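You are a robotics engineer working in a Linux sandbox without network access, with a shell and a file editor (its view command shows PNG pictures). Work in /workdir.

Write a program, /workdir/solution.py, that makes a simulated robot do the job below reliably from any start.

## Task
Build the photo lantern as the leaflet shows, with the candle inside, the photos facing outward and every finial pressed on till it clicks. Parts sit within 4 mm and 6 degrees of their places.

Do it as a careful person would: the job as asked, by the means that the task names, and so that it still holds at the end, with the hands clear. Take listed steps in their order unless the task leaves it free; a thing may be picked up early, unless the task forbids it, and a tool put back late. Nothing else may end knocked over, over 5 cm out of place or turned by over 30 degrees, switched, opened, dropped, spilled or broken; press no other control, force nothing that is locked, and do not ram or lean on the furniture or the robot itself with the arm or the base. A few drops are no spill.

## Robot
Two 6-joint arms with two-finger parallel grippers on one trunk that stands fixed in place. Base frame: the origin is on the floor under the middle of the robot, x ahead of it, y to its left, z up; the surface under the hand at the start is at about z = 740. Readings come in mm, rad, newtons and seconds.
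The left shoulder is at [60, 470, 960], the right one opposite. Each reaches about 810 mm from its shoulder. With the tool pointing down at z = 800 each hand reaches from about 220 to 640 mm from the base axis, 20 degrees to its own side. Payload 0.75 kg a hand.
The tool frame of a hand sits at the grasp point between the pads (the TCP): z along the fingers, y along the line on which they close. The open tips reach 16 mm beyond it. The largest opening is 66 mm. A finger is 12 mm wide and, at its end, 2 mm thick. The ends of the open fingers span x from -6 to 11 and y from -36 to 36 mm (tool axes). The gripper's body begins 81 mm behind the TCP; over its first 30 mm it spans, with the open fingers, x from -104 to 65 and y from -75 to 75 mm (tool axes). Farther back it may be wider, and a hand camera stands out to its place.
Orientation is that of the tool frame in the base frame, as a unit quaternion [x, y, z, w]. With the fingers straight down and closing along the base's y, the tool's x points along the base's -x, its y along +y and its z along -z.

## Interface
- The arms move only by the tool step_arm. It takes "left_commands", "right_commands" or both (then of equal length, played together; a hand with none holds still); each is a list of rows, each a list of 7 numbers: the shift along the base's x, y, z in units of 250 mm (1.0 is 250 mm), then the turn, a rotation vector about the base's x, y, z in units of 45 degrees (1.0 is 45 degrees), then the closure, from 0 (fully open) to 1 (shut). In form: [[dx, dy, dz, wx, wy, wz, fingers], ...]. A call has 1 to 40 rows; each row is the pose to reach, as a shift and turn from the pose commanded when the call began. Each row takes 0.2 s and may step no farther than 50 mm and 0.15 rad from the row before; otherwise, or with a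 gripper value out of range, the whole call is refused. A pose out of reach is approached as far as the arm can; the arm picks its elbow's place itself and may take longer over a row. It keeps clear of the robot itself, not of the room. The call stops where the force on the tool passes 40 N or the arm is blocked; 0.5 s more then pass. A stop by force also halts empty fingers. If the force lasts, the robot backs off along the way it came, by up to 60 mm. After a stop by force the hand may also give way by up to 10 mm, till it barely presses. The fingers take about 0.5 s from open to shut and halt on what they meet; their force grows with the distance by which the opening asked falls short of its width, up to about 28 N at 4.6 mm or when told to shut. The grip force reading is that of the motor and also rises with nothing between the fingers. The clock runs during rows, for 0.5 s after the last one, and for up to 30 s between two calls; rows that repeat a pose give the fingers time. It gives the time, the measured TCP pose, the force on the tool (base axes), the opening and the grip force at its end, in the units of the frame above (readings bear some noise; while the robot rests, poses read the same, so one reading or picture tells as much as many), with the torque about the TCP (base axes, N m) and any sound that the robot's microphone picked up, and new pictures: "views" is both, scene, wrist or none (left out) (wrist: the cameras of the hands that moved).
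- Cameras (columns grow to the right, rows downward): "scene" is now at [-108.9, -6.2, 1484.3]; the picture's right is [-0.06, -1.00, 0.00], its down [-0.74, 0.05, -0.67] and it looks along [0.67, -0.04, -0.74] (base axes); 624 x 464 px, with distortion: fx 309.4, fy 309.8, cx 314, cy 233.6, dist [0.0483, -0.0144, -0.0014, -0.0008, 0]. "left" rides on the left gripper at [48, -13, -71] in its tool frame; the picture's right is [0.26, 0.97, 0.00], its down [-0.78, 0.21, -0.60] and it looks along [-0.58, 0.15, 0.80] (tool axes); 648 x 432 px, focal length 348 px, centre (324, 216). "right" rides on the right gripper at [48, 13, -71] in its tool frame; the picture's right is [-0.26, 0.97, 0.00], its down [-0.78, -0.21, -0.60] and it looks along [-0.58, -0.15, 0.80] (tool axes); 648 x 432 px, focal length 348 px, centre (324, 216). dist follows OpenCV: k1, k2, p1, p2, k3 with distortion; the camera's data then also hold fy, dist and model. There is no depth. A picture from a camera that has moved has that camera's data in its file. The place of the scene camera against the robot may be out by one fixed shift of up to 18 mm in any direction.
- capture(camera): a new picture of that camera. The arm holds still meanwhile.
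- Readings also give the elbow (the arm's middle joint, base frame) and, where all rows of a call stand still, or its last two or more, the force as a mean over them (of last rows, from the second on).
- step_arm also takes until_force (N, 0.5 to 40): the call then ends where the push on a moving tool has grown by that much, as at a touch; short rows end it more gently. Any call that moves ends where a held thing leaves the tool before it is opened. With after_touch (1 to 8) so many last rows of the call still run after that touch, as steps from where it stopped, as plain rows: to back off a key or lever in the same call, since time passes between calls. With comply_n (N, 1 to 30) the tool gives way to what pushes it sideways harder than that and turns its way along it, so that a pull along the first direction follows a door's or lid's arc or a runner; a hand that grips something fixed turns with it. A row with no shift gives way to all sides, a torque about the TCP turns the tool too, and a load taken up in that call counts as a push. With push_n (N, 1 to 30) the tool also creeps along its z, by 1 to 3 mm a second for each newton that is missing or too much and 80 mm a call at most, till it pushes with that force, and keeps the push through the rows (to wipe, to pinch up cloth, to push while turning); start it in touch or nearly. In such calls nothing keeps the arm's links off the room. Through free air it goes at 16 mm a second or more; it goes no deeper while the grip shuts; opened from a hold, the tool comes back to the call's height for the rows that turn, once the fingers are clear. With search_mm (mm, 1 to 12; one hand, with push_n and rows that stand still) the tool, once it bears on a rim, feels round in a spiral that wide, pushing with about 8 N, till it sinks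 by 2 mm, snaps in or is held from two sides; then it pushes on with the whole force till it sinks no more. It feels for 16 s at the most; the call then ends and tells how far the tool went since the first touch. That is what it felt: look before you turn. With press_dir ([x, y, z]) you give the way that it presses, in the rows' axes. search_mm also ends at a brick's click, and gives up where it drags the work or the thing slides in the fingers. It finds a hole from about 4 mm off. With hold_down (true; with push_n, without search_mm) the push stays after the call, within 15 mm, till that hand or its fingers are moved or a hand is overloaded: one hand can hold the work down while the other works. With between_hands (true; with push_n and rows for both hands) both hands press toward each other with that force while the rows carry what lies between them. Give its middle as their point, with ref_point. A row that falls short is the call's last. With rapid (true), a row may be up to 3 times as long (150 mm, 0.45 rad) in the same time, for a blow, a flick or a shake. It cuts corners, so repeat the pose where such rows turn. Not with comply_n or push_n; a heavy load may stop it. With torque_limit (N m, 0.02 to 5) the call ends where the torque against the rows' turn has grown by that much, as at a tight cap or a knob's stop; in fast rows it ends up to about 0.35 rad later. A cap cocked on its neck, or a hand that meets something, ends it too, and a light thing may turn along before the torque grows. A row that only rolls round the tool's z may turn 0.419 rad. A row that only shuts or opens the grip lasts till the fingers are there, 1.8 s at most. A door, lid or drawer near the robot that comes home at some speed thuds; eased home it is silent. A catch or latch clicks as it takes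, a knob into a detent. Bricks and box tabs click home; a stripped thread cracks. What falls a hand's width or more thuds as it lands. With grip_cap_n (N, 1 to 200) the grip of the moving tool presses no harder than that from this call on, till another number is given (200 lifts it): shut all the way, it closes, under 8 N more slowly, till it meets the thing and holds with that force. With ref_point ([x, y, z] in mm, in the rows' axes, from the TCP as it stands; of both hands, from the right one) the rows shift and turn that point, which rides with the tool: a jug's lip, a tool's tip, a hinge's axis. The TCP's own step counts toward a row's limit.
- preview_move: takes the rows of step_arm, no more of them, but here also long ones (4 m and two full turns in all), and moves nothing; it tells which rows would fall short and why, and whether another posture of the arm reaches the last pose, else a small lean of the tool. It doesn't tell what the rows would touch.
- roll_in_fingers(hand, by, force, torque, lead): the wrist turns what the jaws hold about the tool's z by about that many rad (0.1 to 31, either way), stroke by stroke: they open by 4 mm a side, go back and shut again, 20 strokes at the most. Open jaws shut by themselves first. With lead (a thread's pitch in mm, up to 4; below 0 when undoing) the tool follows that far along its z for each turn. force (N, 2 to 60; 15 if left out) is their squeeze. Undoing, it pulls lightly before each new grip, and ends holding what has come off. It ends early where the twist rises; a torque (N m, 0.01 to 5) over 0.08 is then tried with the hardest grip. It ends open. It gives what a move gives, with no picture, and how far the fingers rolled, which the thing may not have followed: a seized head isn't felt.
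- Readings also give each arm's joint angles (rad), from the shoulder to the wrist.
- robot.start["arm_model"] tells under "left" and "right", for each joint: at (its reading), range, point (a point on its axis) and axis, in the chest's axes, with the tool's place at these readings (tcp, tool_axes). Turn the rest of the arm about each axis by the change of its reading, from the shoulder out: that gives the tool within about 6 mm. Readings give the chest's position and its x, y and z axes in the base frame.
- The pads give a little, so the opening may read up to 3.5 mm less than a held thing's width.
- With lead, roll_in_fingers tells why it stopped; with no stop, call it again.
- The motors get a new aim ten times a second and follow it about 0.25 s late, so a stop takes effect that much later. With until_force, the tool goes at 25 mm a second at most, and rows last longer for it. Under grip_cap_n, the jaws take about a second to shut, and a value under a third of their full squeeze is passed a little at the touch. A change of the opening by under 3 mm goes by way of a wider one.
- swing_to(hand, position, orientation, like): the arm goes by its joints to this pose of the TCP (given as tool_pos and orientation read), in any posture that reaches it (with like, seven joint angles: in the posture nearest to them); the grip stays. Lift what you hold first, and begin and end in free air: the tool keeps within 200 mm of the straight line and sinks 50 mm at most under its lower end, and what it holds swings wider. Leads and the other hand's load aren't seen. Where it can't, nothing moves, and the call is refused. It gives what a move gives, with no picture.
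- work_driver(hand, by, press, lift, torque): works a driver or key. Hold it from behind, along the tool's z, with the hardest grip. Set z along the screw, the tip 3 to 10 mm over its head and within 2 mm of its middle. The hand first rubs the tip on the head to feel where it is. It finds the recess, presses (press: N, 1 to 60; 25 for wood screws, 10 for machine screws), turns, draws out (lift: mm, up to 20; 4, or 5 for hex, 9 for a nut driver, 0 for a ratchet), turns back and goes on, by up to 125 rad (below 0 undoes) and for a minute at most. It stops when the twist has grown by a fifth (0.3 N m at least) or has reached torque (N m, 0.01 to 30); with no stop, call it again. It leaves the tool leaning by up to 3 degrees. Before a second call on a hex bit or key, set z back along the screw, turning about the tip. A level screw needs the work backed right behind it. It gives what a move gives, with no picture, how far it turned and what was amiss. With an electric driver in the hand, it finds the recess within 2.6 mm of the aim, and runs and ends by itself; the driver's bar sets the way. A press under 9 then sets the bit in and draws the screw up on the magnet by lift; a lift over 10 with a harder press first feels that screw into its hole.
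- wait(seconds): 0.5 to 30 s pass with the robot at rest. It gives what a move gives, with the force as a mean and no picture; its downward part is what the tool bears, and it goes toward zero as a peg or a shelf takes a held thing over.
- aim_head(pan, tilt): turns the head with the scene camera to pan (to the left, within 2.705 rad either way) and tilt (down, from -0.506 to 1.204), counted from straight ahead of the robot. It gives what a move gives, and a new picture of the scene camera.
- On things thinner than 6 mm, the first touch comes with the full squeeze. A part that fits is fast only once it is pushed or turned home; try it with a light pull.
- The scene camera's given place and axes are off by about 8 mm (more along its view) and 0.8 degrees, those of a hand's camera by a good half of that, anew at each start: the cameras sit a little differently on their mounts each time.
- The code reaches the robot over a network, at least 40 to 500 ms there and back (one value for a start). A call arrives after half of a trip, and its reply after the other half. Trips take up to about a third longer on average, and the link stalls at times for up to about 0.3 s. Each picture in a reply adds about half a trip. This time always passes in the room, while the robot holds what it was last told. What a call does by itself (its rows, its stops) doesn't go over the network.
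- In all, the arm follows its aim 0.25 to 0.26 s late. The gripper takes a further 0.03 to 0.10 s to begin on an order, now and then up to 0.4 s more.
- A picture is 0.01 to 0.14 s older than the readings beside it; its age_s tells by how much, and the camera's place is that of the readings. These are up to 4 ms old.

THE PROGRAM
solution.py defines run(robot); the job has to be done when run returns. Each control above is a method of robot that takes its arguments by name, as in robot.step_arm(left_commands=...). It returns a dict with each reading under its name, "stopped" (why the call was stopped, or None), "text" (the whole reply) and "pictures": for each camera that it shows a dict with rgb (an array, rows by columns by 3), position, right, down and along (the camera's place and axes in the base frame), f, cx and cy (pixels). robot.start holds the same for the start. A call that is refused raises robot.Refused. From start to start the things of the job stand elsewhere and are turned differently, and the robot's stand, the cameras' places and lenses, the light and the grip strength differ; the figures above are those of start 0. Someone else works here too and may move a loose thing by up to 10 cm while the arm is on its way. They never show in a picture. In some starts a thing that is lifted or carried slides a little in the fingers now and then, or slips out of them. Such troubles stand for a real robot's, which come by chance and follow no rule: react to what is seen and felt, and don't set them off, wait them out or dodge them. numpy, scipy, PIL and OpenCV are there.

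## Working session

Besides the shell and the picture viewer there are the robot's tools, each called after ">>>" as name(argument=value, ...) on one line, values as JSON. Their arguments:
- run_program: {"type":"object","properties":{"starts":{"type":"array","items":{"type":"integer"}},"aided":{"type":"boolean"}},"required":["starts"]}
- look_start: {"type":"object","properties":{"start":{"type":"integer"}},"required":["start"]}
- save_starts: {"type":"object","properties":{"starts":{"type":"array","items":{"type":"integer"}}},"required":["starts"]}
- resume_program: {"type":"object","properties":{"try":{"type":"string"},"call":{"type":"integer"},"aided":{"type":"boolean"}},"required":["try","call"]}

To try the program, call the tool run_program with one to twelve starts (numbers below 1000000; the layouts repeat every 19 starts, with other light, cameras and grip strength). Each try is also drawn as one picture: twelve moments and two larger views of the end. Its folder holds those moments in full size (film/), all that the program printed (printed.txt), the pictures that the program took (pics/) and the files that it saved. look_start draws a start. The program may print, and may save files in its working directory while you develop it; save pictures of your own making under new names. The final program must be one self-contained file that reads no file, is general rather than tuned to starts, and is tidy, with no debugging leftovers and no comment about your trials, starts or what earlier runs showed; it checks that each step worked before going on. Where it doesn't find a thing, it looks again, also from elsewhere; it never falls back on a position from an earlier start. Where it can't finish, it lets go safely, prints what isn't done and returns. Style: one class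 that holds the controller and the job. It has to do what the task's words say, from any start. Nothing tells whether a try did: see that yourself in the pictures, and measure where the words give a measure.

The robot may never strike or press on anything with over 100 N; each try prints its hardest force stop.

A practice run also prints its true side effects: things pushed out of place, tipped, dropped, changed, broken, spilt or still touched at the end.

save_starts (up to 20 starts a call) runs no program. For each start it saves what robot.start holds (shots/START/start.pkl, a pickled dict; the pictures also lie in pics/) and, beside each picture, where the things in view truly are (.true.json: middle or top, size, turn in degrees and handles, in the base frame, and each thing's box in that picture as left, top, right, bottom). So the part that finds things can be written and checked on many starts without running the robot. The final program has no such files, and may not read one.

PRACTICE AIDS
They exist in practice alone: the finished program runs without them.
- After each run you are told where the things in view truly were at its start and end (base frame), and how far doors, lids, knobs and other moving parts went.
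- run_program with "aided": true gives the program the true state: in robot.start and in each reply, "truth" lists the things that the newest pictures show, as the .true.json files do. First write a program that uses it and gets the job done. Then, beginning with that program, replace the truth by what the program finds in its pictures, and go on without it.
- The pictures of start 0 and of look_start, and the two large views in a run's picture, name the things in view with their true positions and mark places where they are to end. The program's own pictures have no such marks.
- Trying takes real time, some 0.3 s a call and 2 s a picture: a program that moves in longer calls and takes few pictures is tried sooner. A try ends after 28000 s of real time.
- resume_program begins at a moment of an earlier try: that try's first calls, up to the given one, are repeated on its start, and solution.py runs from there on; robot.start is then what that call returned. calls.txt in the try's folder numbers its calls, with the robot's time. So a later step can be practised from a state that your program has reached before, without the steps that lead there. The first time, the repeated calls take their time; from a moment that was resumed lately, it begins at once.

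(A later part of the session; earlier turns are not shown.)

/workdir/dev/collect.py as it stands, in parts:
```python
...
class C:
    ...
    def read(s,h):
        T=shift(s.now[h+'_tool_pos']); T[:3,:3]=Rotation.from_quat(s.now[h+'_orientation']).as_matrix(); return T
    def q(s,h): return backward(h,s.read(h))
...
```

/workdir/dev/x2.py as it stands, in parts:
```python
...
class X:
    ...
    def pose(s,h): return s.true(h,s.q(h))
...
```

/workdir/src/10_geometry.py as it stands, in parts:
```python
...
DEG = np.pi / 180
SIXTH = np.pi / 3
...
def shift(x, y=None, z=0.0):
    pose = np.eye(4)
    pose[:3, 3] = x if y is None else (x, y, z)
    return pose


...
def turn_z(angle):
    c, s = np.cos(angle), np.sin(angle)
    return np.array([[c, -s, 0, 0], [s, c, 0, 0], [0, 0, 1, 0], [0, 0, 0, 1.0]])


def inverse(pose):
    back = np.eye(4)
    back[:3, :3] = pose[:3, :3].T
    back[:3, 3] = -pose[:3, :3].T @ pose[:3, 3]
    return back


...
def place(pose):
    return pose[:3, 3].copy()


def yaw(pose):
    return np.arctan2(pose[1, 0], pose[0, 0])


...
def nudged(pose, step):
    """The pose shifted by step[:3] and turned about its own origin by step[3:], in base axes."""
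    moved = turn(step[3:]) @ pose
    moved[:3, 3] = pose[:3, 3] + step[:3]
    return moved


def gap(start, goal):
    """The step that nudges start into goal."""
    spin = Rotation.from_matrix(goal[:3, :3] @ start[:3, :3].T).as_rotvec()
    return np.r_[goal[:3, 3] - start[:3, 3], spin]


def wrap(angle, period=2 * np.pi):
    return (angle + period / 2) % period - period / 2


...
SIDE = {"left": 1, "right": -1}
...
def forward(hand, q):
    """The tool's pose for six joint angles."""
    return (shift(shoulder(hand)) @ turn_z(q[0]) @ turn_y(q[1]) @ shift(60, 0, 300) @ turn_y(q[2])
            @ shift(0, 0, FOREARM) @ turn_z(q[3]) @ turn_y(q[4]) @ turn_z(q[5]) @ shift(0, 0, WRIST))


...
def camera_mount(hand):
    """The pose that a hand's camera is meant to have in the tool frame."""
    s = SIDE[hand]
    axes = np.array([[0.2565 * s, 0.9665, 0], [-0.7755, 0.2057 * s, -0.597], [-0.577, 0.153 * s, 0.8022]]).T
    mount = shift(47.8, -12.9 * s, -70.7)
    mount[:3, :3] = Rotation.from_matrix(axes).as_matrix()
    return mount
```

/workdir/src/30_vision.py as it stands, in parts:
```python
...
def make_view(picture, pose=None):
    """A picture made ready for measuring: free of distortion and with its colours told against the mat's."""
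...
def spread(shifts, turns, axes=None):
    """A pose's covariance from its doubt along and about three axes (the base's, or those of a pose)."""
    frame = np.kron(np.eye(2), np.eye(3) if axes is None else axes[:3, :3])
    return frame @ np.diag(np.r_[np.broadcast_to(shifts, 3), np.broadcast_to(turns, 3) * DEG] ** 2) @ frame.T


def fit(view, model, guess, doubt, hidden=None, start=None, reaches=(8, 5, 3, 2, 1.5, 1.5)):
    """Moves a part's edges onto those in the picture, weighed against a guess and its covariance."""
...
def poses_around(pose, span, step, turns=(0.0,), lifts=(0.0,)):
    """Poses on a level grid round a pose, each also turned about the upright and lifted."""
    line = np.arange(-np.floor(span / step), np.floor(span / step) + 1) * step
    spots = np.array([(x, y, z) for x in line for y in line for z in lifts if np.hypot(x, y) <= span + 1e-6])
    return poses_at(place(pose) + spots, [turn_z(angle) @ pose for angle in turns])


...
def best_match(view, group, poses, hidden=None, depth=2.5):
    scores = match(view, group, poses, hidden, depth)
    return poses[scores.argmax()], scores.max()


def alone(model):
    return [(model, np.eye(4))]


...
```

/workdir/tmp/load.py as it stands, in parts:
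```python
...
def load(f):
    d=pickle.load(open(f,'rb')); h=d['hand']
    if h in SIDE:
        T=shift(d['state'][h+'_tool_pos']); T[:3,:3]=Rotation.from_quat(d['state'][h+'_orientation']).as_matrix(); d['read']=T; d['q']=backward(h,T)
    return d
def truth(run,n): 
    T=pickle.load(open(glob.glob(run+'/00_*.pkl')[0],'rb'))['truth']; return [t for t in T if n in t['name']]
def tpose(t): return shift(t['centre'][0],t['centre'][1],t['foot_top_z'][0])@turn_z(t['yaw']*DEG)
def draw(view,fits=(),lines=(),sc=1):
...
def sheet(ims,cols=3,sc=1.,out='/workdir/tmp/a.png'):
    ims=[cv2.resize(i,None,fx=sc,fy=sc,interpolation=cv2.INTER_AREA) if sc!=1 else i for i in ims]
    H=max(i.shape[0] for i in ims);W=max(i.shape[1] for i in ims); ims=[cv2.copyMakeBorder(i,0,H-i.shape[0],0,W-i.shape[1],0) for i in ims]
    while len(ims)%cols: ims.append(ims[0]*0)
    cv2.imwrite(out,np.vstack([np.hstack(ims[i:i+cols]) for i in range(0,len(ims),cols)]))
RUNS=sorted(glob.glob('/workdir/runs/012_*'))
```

View /workdir/tmp/a.png

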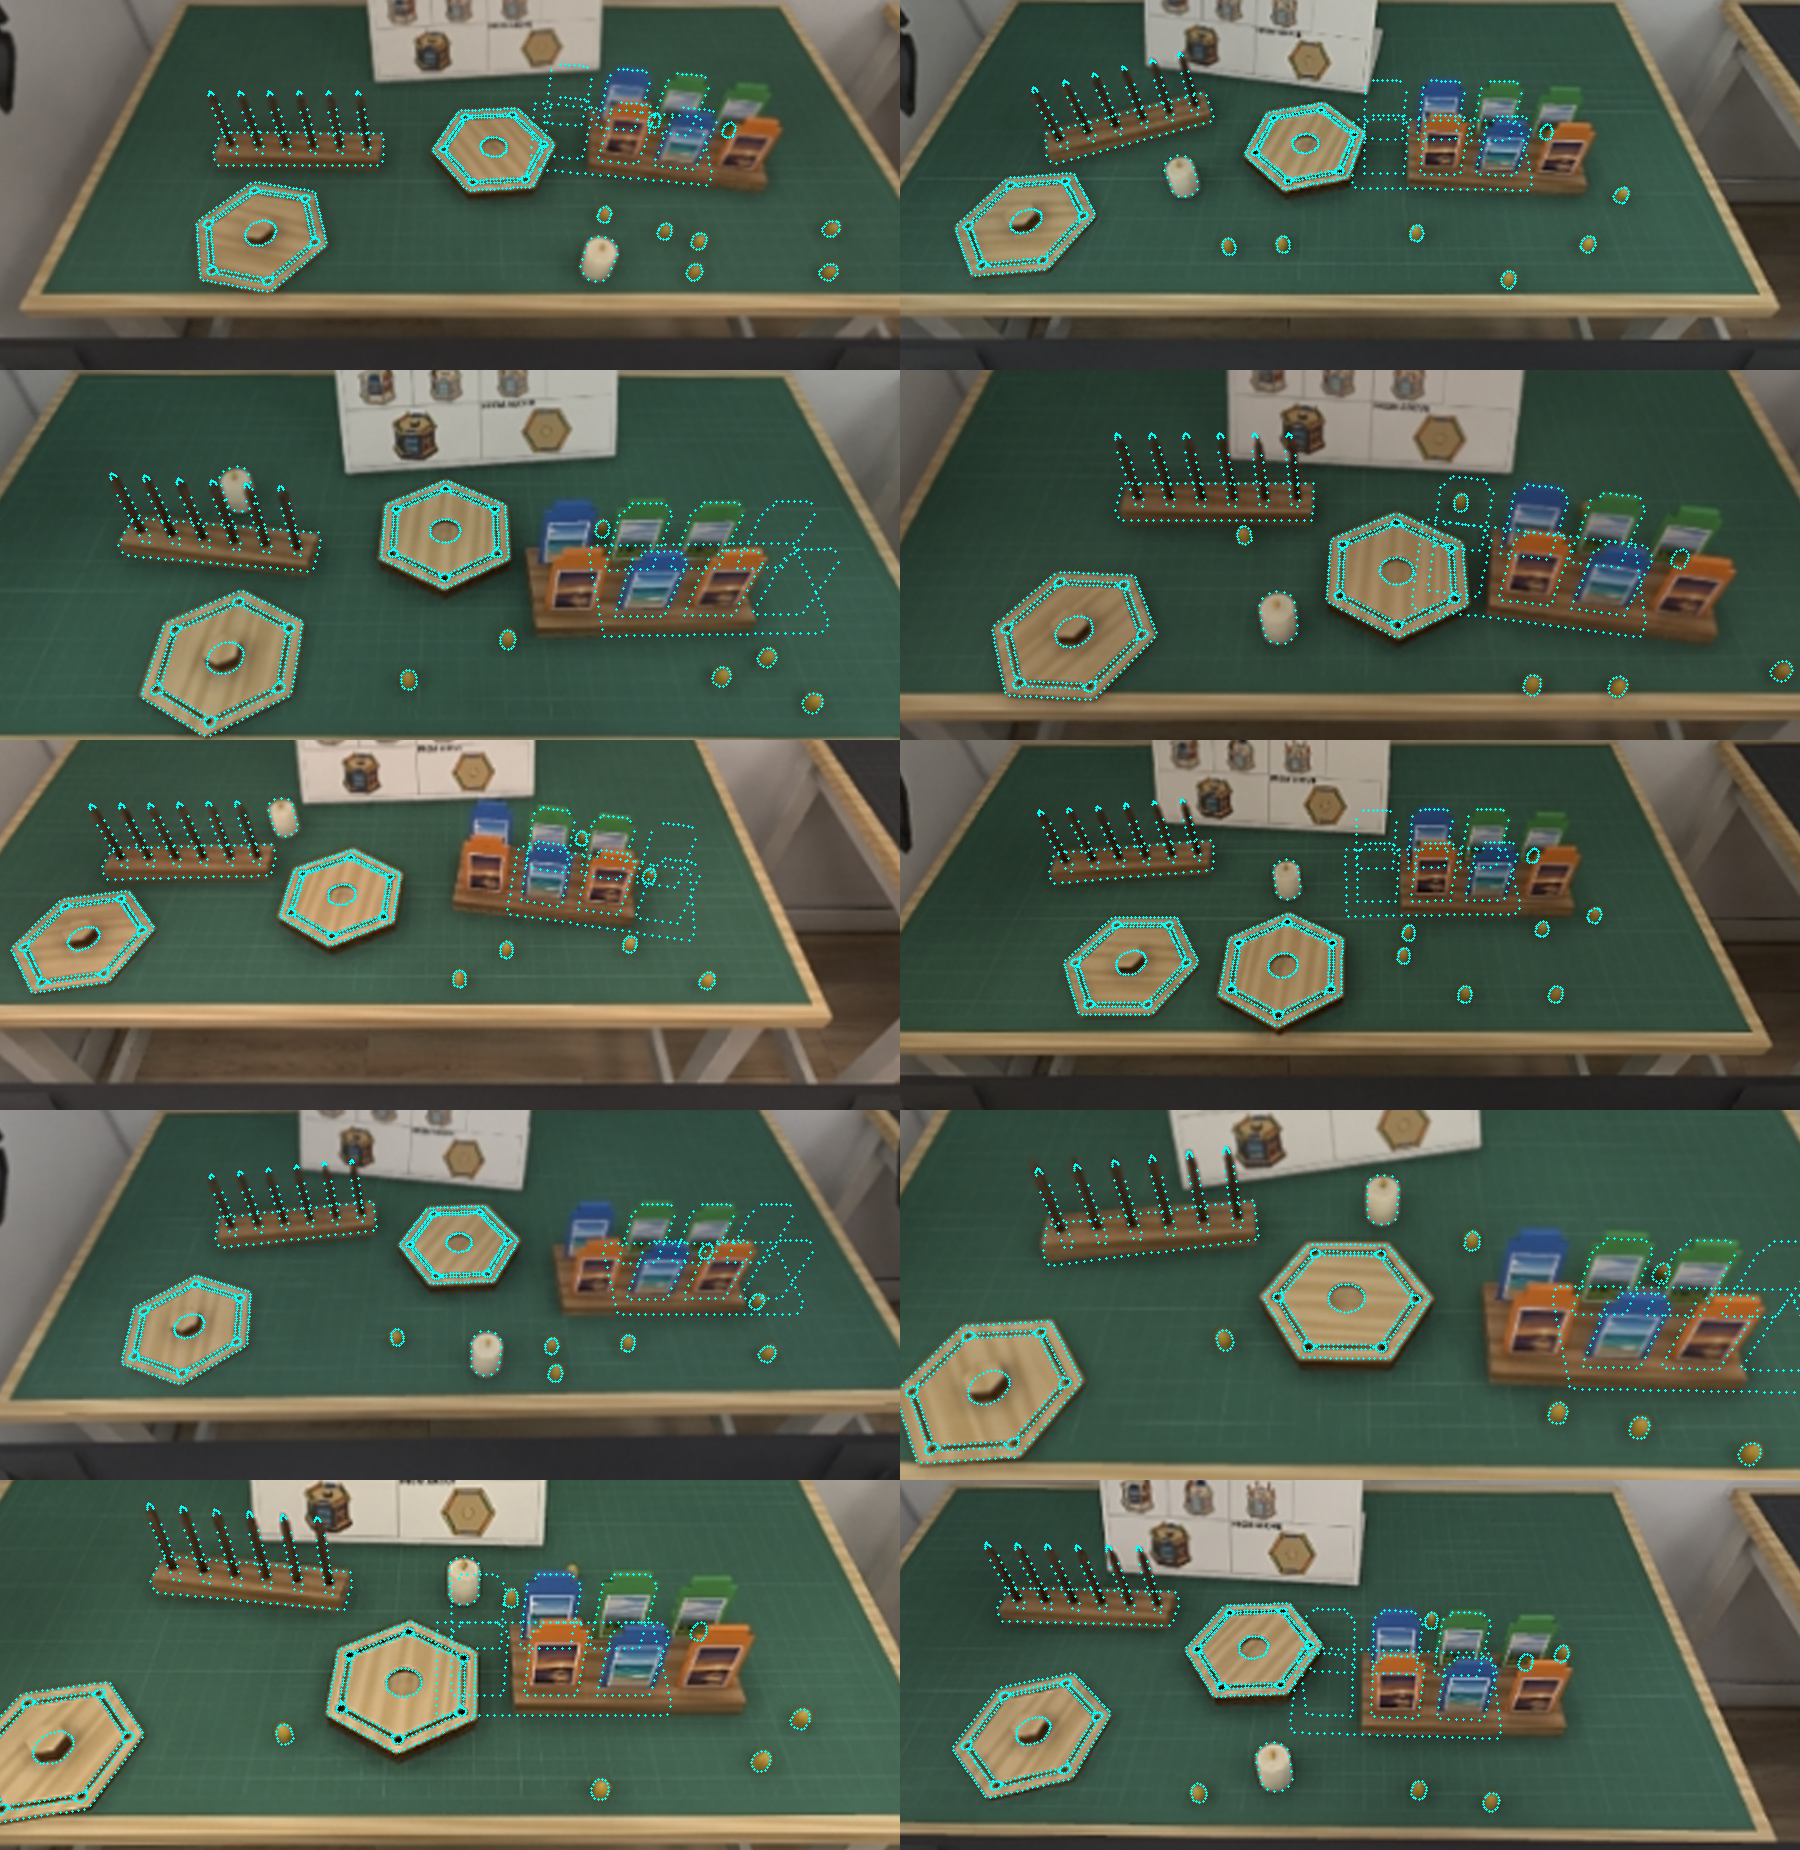

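```bash
cd /workdir && cat >> src/30_vision.py <<'E'


def find_plate(view, model, guess, doubt, hidden=None):
    """Fits a plate whose place is known to within a covariance."""
    sigma = np.sqrt(np.diag(doubt))
    start = guess
    if sigma[0] > 3:
        lifts = (-25.0, 0.0, 25.0) if sigma[2] > 5 else (0.0,)
        turns = np.arange(-1, 1.01, 1 / 3) * min(3 * sigma[5], 27 * DEG)
        start = best_match(view, alone(model), poses_around(guess, 3 * sigma[0], 6, turns, lifts), hidden, 7)[0]
        start = best_match(view, alone(model), poses_around(start, 6, 2, np.arange(-6, 7, 1.5) * DEG), hidden, 4)[0]
    reaches = (16, 12, 8, 5, 3, 2, 1.5, 1.5) if sigma[2] > 2 else (6, 4, 2, 1.5, 1.5)
    return fit(view, model, guess, doubt, hidden, start, reaches)


# ---------------------------------------------------------------- how the arms truly stand

# An arm's errors: six joint offsets, a shift of its foot, and a shift and a turn of its camera.
ERROR_SPREAD = np.r_[np.array([1.2, 0.5, 0.5, 3.0, 3.0, 3.0]) * DEG, 6, 6, 6, 4, 4, 4, np.full(3, 0.45 * DEG)]
MOUNTS = {hand: camera_mount(hand) for hand in SIDE}


def true_tool(hand, joints, errors):
    return shift(errors[6:9]) @ forward(hand, joints + errors[:6])


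def true_mount(hand, errors):
    return nudged(MOUNTS[hand], errors[9:])


def calibrate(sightings, errors):
    """The errors of both arms that explain sightings of level plates; those of one spot show the same pose."""
    spots = list(dict.fromkeys(s.spot for s in sightings))
    firsts = [next(s for s in sightings if s.spot == spot) for spot in spots]
    seen = [true_tool(s.hand, s.joints, errors[s.hand]) @ true_mount(s.hand, errors[s.hand]) @ s.plate for s in firsts]
    whiten = [np.linalg.cholesky(np.linalg.inv(s.doubt + spread([0.15, 0.15, 0.2], 0.07))).T for s in sightings]

    def unpack(x):
        return dict(zip(SIDE, x[:30].reshape(2, 15) * ERROR_SPREAD))

    def misfit(x):
        trial, rows = unpack(x), [x[:30]]
        mounts = {hand: true_mount(hand, trial[hand]) for hand in SIDE}
        for s, weight in zip(sightings, whiten):
            at = x[30 + 3 * spots.index(s.spot):][:3]
            plate = true_tool(s.hand, s.joints, trial[s.hand]) @ mounts[s.hand] @ s.plate
            rows.append(weight @ np.r_[place(plate) - (at[0], at[1], s.height), -plate[1, 2], plate[0, 2],
                                       wrap(yaw(plate) - at[2] * DEG, SIXTH)])
        return np.concatenate(rows)

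    start = np.concatenate([errors[hand] / ERROR_SPREAD for hand in SIDE] + [(*p[:2, 3], yaw(p) / DEG) for p in seen])
    solved = least_squares(misfit, start, loss="soft_l1", f_scale=2.0, max_nfev=25)
    return unpack(solved.x), solved.fun[30:].reshape(-1, 6)
E
cat > tmp/cal.py <<'E'
exec(open('/workdir/tmp/load.py').read())
out={};ims=[]
for run in RUNS:
    t0=time.time(); E={h:np.zeros(15) for h in SIDE}; S=[]; q=[]
    G={'base':tpose(truth(run,'base')[0]),'top':tpose(truth(run,'top')[0])}
    rng=np.random.default_rng(0)
    for k in G: G[k]=nudged(G[k],np.r_[rng.normal(0,15,2),0,0,0,rng.normal(0,.05)])
    for f in sorted(glob.glob(run+'/*_base_*.pkl')+glob.glob(run+'/*_top_*.pkl')):
        d=load(f); h=d['hand']; n=f.split('_')[-2]; M=BASE if n=='base' else TOP
        v=make_view(d,true_tool(h,d['q'],E[h])@true_mount(h,E[h])); k=sum(s.hand==h for s in S)
        doubt=spread([28,28,20],[6,6,9]) if k==0 or not any(s.spot==n for s in S) else spread([12,12,10],[3,3,4]) if k<3 else spread([5,5,3],1.5)
        r=find_plate(v,M,G[n],doubt); q.append(r.share)
        if r.share<.6: ims.append(draw(v,[r],[(M,G[n])])); continue
        S.append(SimpleNamespace(hand=h,joints=d['q'],plate=inverse(v.pose)@r.pose,doubt=r.doubt,spot=n,height=TABLE,f=f))
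        E,res=calibrate(S,E); p=true_tool(h,d['q'],E[h])@true_mount(h,E[h])@S[-1].plate; G[n]=shift(p[0,3],p[1,3],TABLE)@turn_z(yaw(p))
    print(run[-2:],'%.0fs'%(time.time()-t0),'share',np.array(q),'res',res.std(0),np.abs(res).max().round(1))
    for h in SIDE: print('   ',E[h][:6]/DEG,E[h][6:12],E[h][12:]/DEG)
    print('    base err',gap(tpose(truth(run,'base')[0]),G['base'])[:2],'top err',gap(tpose(truth(run,'top')[0]),G['top'])[:2])
    out[run]=(E,G,S)
pickle.dump(out,open('/workdir/tmp/cal.pkl','wb'))
if ims: sheet(ims[:9],3,.8)
E
python tmp/cal.py
```

```text
19 3s share [0.96 0.99 0.99 1.   1.   0.98 0.98 0.97 0.98 0.74 0.73 0.75 0.78 0.72 0.77] res [0.64 1.21 0.54 0.62 0.74 0.32] 3.2
    [ 0.41  0.12 -0.23 -0.4   0.93  1.02] [ 0.15 -0.63 -1.29 -0.62  3.54 -0.18] [-0.15 -0.37 -0.01]
    [-0.34 -0.17 -0.19  1.21  0.44 -2.59] [-0.15  0.63 -2.04 -1.42 -3.07  6.42] [-0.25 -0.68 -0.03]
    base err [0.43 0.77] top err [-2.61 -2.16]
20 3s share [0.19 0.96 0.95 0.94 0.97 0.98 1.   0.99 0.98 1.   0.99 0.99 1.   1.   0.99] res [1.46 1.46 0.95 0.52 0.76 0.36] 4.1
    [ 0.88 -0.09  0.44 -1.25 -0.19 -0.93] [ 0.52 -1.7   4.04  0.98 -0.65  9.38] [ 0.16  0.12 -0.02]
    [-0.43  0.04 -0.11  0.98 -0.26  0.54] [-0.52  1.7  -0.12  1.81 -4.52 -1.52] [-0.15  0.27  0.06]
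    base err [3.03 1.78] top err [-2.42 -2.76]
21 3s share [0.23 0.31 0.99 0.96 0.96 0.99 0.98 0.99 0.98 1.   0.96 0.96 0.99 0.99 0.93] res [0.87 1.39 0.63 0.57 0.84 0.63] 3.3
    [ 0.19 -0.06 -0.48 -0.6   1.51 -2.46] [-0.65  1.52 -3.34 -4.25  0.22  4.28] [ 0.03  0.37 -0.04]
    [-0.6   0.31 -0.05  2.04  0.97  0.93] [ 0.65 -1.52  4.78  6.67 -0.21  0.39] [ 0.36 -0.47  0.04]
    base err [-2.63  1.89] top err [-2.58 -1.47]
22 3s share [0.18 0.23 0.99 1.   0.93 0.94 0.96 0.93 0.91 0.89 0.95 1.   0.99 0.93 0.96] res [4.   1.45 4.49 0.48 0.95 0.57] 15.7
    [ 1.19  0.46 -1.45 -0.96  4.29  2.05] [ 3.9  -4.1  -4.65 -2.21 -0.35  1.46] [0.41 0.16 0.05]
    [ 1.37 -0.17  0.43 -5.55 -1.71  0.12] [-3.9   4.1  -1.08 -1.82  1.87 -3.68] [-0.08  0.07 -0.02]
    base err [ 2.64 -2.36] top err [-9.32 -5.08]
24 3s share [0.94 0.99 0.99 0.94 0.98 0.99 0.97 1.   0.99 0.85 0.8  0.85 0.78 0.76 0.82] res [1.23 2.97 1.24 0.97 0.83 0.78] 8.3
    [-0.48  0.42 -0.19  4.27  0.08  0.12] [ 0.26 -2.29  0.23 -1.87 -0.51  4.41] [-0.01 -0.05  0.01]
    [ 0.74 -0.25  0.61 -0.33 -3.03 -0.24] [-0.26  2.29 -0.75 -4.46 -3.07 -1.95] [-0.09  0.02  0.01]
    base err [4.17 7.42] top err [-2.96 10.07]
27 3s share [0.95 0.99 0.99 0.96 0.95 0.99 0.98 0.98 0.94 0.97 0.97 0.99 0.98 0.97 0.97] res [2.18 0.74 1.2  1.03 0.89 0.79] 5.8
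    [ 0.51 -0.27 -0.44 -4.17 -1.5   1.57] [ 1.1   1.78 -1.06 -1.37 -4.94  0.31] [-0.36 -0.28  0.08]
    [ 0.29  0.29 -0.25 -2.1  -0.03 -0.74] [-1.1  -1.78 -0.25  4.08  0.02 -6.89] [-0.41 -0.07 -0.01]
    base err [ 5.32 -5.62] top err [ 4.8  -9.47]
28 3s share [0.97 1.   0.99 0.98 1.   0.99 0.99 0.99 0.99 0.99 0.99 0.94 0.97 1.   0.97] res [1.27 1.81 0.73 0.75 1.04 0.47] 5.6
    [-1.1   0.38  0.25  3.77 -1.12 -0.73] [-3.67  0.66  1.7  -0.31  0.    1.97] [-0.11  0.02 -0.02]
    [-1.41 -0.25  0.24  4.96  0.97 -0.99] [ 3.67 -0.66  0.8  -2.6   1.81  6.92] [-0.14 -0.14 -0.05]
    base err [-1.55  3.78] top err [ 2.47 10.81]
31 3s share [0.78 0.8  0.78 0.75 0.8  0.81 0.82 0.71 0.77 0.99 0.99 0.99 0.98 0.95 0.99] res [0.86 0.89 0.69 0.4  0.45 0.64] 2.1
    [-0.13  0.02  0.02  0.83  0.41  3.93] [ 1.02 -0.36 -0.99  5.82 -0.69 -0.3 ] [0.06 0.12 0.07]
    [ 0.88  0.12 -0.18 -1.78 -1.16 -1.18] [-1.02  0.36 -1.95 -2.17 -0.75  4.7 ] [ 0.42 -0.2  -0.02]
    base err [0.62 1.39] top err [-1.85  1.39]
32 3s share [0.97 1.   0.99 1.   0.98 0.99 0.98 0.99 0.97 0.87 0.79 0.81 0.75 0.75 0.82] res [1.15 1.1  1.34 1.18 0.91 0.68] 3.1
    [ 1.11 -0.56 -0.42 -3.85  0.07 -0.73] [ 1.31  2.11 -3.77 -5.5   5.54  6.09] [-0.18  0.22 -0.05]
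    [-0.19 -0.37  0.31  0.94 -1.75 -0.25] [-1.31 -2.11  1.16 -1.34 -3.32  0.31] [0.14 0.33 0.02]
    base err [ 4.31 -1.72] top err [ 3.84 -9.45]
33 3s share [0.19 1.   1.   0.99 0.99 0.99 0.96 0.98 1.   0.89 0.91 0.87 0.95 0.93 0.88] res [0.67 0.74 0.74 0.53 0.65 0.41] 1.5
    [-0.98 -0.02  0.16  3.1   0.96  0.37] [-1.36  0.73 -1.16 -0.48  2.97  3.96] [ 0.55  0.13 -0.02]
    [ 0.01  0.09 -0.48  1.41  1.19 -3.01] [ 1.36 -0.73 -1.01 -3.37  1.2  -2.76] [-0.17  0.01 -0.08]
    base err [-5.19  3.42] top err [-3.15  6.78]
```

```bash
cd /workdir && ls && wc -l src/* dev/* && cat src/10_geometry.py src/20_parts.py
```

```text
dev
pics
runs
shots
solution.py
src
start0
tmp
  139 src/10_geometry.py
   63 src/20_parts.py
  299 src/30_vision.py
   39 dev/base.py
   58 dev/collect.py
   35 dev/kin.py
   63 dev/metro.py
   11 dev/mont.py
   64 dev/x2.py
  771 total
"""Builds the photo lantern: pillars, candle, top, photo slides and finials, in the leaflet's order.

Lengths are in mm and angles in rad. A pose is a 4 x 4 matrix in the robot's base frame.
"""
from itertools import product
from types import SimpleNamespace

import cv2
import numpy as np
from scipy.optimize import least_squares
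from scipy.spatial.transform import Rotation

DEG = np.pi / 180
SIXTH = np.pi / 3
UP = np.array([0.0, 0.0, 1.0])


# ---------------------------------------------------------------- poses

def shift(x, y=None, z=0.0):
    pose = np.eye(4)
    pose[:3, 3] = x if y is None else (x, y, z)
    return pose


def turn(vector):
    pose = np.eye(4)
    pose[:3, :3] = cv2.Rodrigues(np.asarray(vector, float))[0]
    return pose


def turn_y(angle):
    c, s = np.cos(angle), np.sin(angle)
    return np.array([[c, 0, s, 0], [0, 1, 0, 0], [-s, 0, c, 0], [0, 0, 0, 1.0]])


def turn_z(angle):
    c, s = np.cos(angle), np.sin(angle)
    return np.array([[c, -s, 0, 0], [s, c, 0, 0], [0, 0, 1, 0], [0, 0, 0, 1.0]])


def inverse(pose):
    back = np.eye(4)
    back[:3, :3] = pose[:3, :3].T
    back[:3, 3] = -pose[:3, :3].T @ pose[:3, 3]
    return back


def carry(pose, points):
    return np.asarray(points, float) @ pose[:3, :3].T + pose[:3, 3]


def place(pose):
    return pose[:3, 3].copy()


def yaw(pose):
    return np.arctan2(pose[1, 0], pose[0, 0])


def lean(pose):
    return np.arccos(np.clip(pose[2, 2], -1, 1))


def nudged(pose, step):
    """The pose shifted by step[:3] and turned about its own origin by step[3:], in base axes."""
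    moved = turn(step[3:]) @ pose
    moved[:3, 3] = pose[:3, 3] + step[:3]
    return moved


def gap(start, goal):
    """The step that nudges start into goal."""
    spin = Rotation.from_matrix(goal[:3, :3] @ start[:3, :3].T).as_rotvec()
    return np.r_[goal[:3, 3] - start[:3, 3], spin]


def wrap(angle, period=2 * np.pi):
    return (angle + period / 2) % period - period / 2


def level(angle):
    return np.array([np.cos(angle), np.sin(angle), 0.0])


def apart(a, b):
    """The horizontal distance between two points."""
    return np.hypot(a[0] - b[0], a[1] - b[1])


def pointing(point, heading, tilt, roll=0.0):
    """A tool pose whose fingers point down and, by tilt, toward heading; its camera trails."""
    return shift(point) @ turn_z(heading) @ turn_y(np.pi - tilt) @ turn_z(roll)


# ---------------------------------------------------------------- the arms

SIDE = {"left": 1, "right": -1}
UPPER_ARM, FOREARM, WRIST = np.hypot(60, 300), 300.0, 200.0
ELBOW_SET = np.arctan2(60, 300)
JOINT_LOW = np.array([-2.0, -1.5, 0.40, -2.9, 0.25, -2.9])
JOINT_HIGH = np.array([2.0, 1.2, 2.85, 2.9, 2.15, 2.9])
PLAY = np.array([3.5, 10.0, 6.5, 3.0, 2.5, 3.0]) * 1e-3
OPENING = 66.0


def shoulder(hand):
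    return np.array([60.0, 470.0 * SIDE[hand], 960.0])


def bearing(hand, point):
    return np.arctan2(point[1] - shoulder(hand)[1], point[0] - shoulder(hand)[0])


def forward(hand, q):
    """The tool's pose for six joint angles."""
    return (shift(shoulder(hand)) @ turn_z(q[0]) @ turn_y(q[1]) @ shift(60, 0, 300) @ turn_y(q[2])
            @ shift(0, 0, FOREARM) @ turn_z(q[3]) @ turn_y(q[4]) @ turn_z(q[5]) @ shift(0, 0, WRIST))


def backward(hand, pose):
    """The joint angles, elbow up, that come nearest to a tool pose."""
    wrist = pose[:3, 3] - WRIST * pose[:3, 2] - shoulder(hand)
    bend = np.arccos(np.clip((wrist @ wrist - UPPER_ARM ** 2 - FOREARM ** 2) / (2 * UPPER_ARM * FOREARM), -1, 1))
    rise = (np.arctan2(np.hypot(wrist[0], wrist[1]), wrist[2])
            - np.arctan2(FOREARM * np.sin(bend), UPPER_ARM + FOREARM * np.cos(bend)))
    waist = np.arctan2(wrist[1], wrist[0])
    m = (turn_z(waist) @ turn_y(rise + bend))[:3, :3].T @ pose[:3, :3]
    return np.array([waist, rise - ELBOW_SET, bend + ELBOW_SET, np.arctan2(m[1, 2], m[0, 2]),
                     np.arccos(np.clip(m[2, 2], -1, 1)), np.arctan2(m[2, 1], -m[2, 0])])


def camera_mount(hand):
    """The pose that a hand's camera is meant to have in the tool frame."""
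    s = SIDE[hand]
    axes = np.array([[0.2565 * s, 0.9665, 0], [-0.7755, 0.2057 * s, -0.597], [-0.577, 0.153 * s, 0.8022]]).T
    mount = shift(47.8, -12.9 * s, -70.7)
    mount[:3, :3] = Rotation.from_matrix(axes).as_matrix()
    return mount


# ---------------------------------------------------------------- the parts, each with its origin under its middle

TABLE = 740.0
BASE_HEIGHT, TOP_HEIGHT, KNOB_HEIGHT, RACK_HEIGHT = 23.5, 6.0, 20.0, 24.0
HOLE_DEPTH, RECESS_DEPTH = 17.5, 5.0
PLATE_RADIUS, HOLE_CIRCLE, SLOT_LENGTH = 100.0, 82.0, 65.6
SLOT_CIRCLE = HOLE_CIRCLE * np.cos(SIXTH / 2)
PILLAR_SHOULDER, PILLAR_LENGTH, PILLAR_PITCH = 114.0, 133.0, 44.0
SLIDE_WIDTH, SLIDE_THICKNESS, SLIDE_BODY, SLIDE_LENGTH = 64.0, 3.2, 115.0, 127.0
TAB_WIDTH, TAB_THICKNESS = 44.0, 8.0
CANDLE_RADIUS, CANDLE_BODY, CANDLE_LENGTH = 20.5, 52.0, 68.0
FINIAL_RADIUS, FINIAL_LENGTH = 9.0, 25.0


def lathe(profile, sides=32):
    """The corners of a convex solid of revolution, from (radius, height) pairs."""
    return np.array([r * level(2 * np.pi * k / sides) + z * UP for r, z in profile for k in range(sides)])


def block(length, width, low, high):
    return np.array(list(product((-length / 2, length / 2), (-width / 2, width / 2), (low, high))))


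def plate_rims(height, hole_radius, slot_width, recess_radius=0.0):
    """Points on the edges of a plate's upper face, each with the direction in which the face ends."""
    rims = []
    for k in range(6):
        corner, out, along = level(k * SIXTH), level((k + 0.5) * SIXTH), level((k + 2) * SIXTH)
        rims += [(out * PLATE_RADIUS * np.cos(SIXTH / 2) + along * s, out) for s in np.linspace(-46, 46, 16)]
        rims += [(corner * HOLE_CIRCLE + level(a) * hole_radius, -level(a)) for a in np.arange(12) * SIXTH / 2]
        for side in (1, -1):
            rims += [(out * (SLOT_CIRCLE + side * slot_width / 2) + along * s, -side * out)
                     for s in np.linspace(-29, 29, 12)]
            rims += [(out * (SLOT_CIRCLE + s) + along * side * SLOT_LENGTH / 2, -side * along) for s in (-0.6, 0.6)]
    if recess_radius:
        rims += [(level(a) * recess_radius, -level(a)) for a in np.arange(30) * SIXTH / 5]
    rims = np.array(rims)
    rims[:, 0, 2] = height
    return rims


def shape(colour, *solids, rims=None):
    return SimpleNamespace(colour=colour, solids=solids, rims=rims)


BASE = shape("wood", lathe([(PLATE_RADIUS, 0), (PLATE_RADIUS, BASE_HEIGHT)], 6),
             rims=plate_rims(BASE_HEIGHT, 6.15, 6.0, 21.5))
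TOP = shape("wood", lathe([(PLATE_RADIUS, 0), (PLATE_RADIUS, TOP_HEIGHT)], 6),
            lathe([(22, TOP_HEIGHT), (22, TOP_HEIGHT + KNOB_HEIGHT)], 6), rims=plate_rims(TOP_HEIGHT, 4.25, 4.3))
PILLAR = shape("brown", lathe([(5, 0), (6, 1), (6, PILLAR_SHOULDER)]),
               lathe([(3.5, PILLAR_SHOULDER), (3.5, PILLAR_LENGTH - 6), (0.8, PILLAR_LENGTH)], 16))
CANDLE = shape("white", lathe([(CANDLE_RADIUS, 0), (CANDLE_RADIUS, CANDLE_BODY)], 48))
FINIAL = shape("gold", lathe([(FINIAL_RADIUS, 0), (FINIAL_RADIUS, 12), (7.5, 17), (4.5, 22), (1, FINIAL_LENGTH)], 24))
SLIDES = {colour: shape(colour, block(SLIDE_WIDTH, SLIDE_THICKNESS, 0, SLIDE_BODY),
                        block(TAB_WIDTH, TAB_THICKNESS, SLIDE_BODY, SLIDE_LENGTH))
          for colour in ("blue", "orange", "green")}
ANY_SLIDE = shape("card", *SLIDES["blue"].solids)
PILLAR_RACK = shape("rack", block(270, 50, 0, RACK_HEIGHT))
SLIDE_RACK = shape("rack", block(280, 130, 0, RACK_HEIGHT))
PILLAR_PLACES = [shift((k - 2.5) * PILLAR_PITCH, 0, 6) for k in range(6)]
SLIDE_PLACES = [shift(x, y, 6) for y in (-38, 38) for x in (-90, 0, 90)]
```

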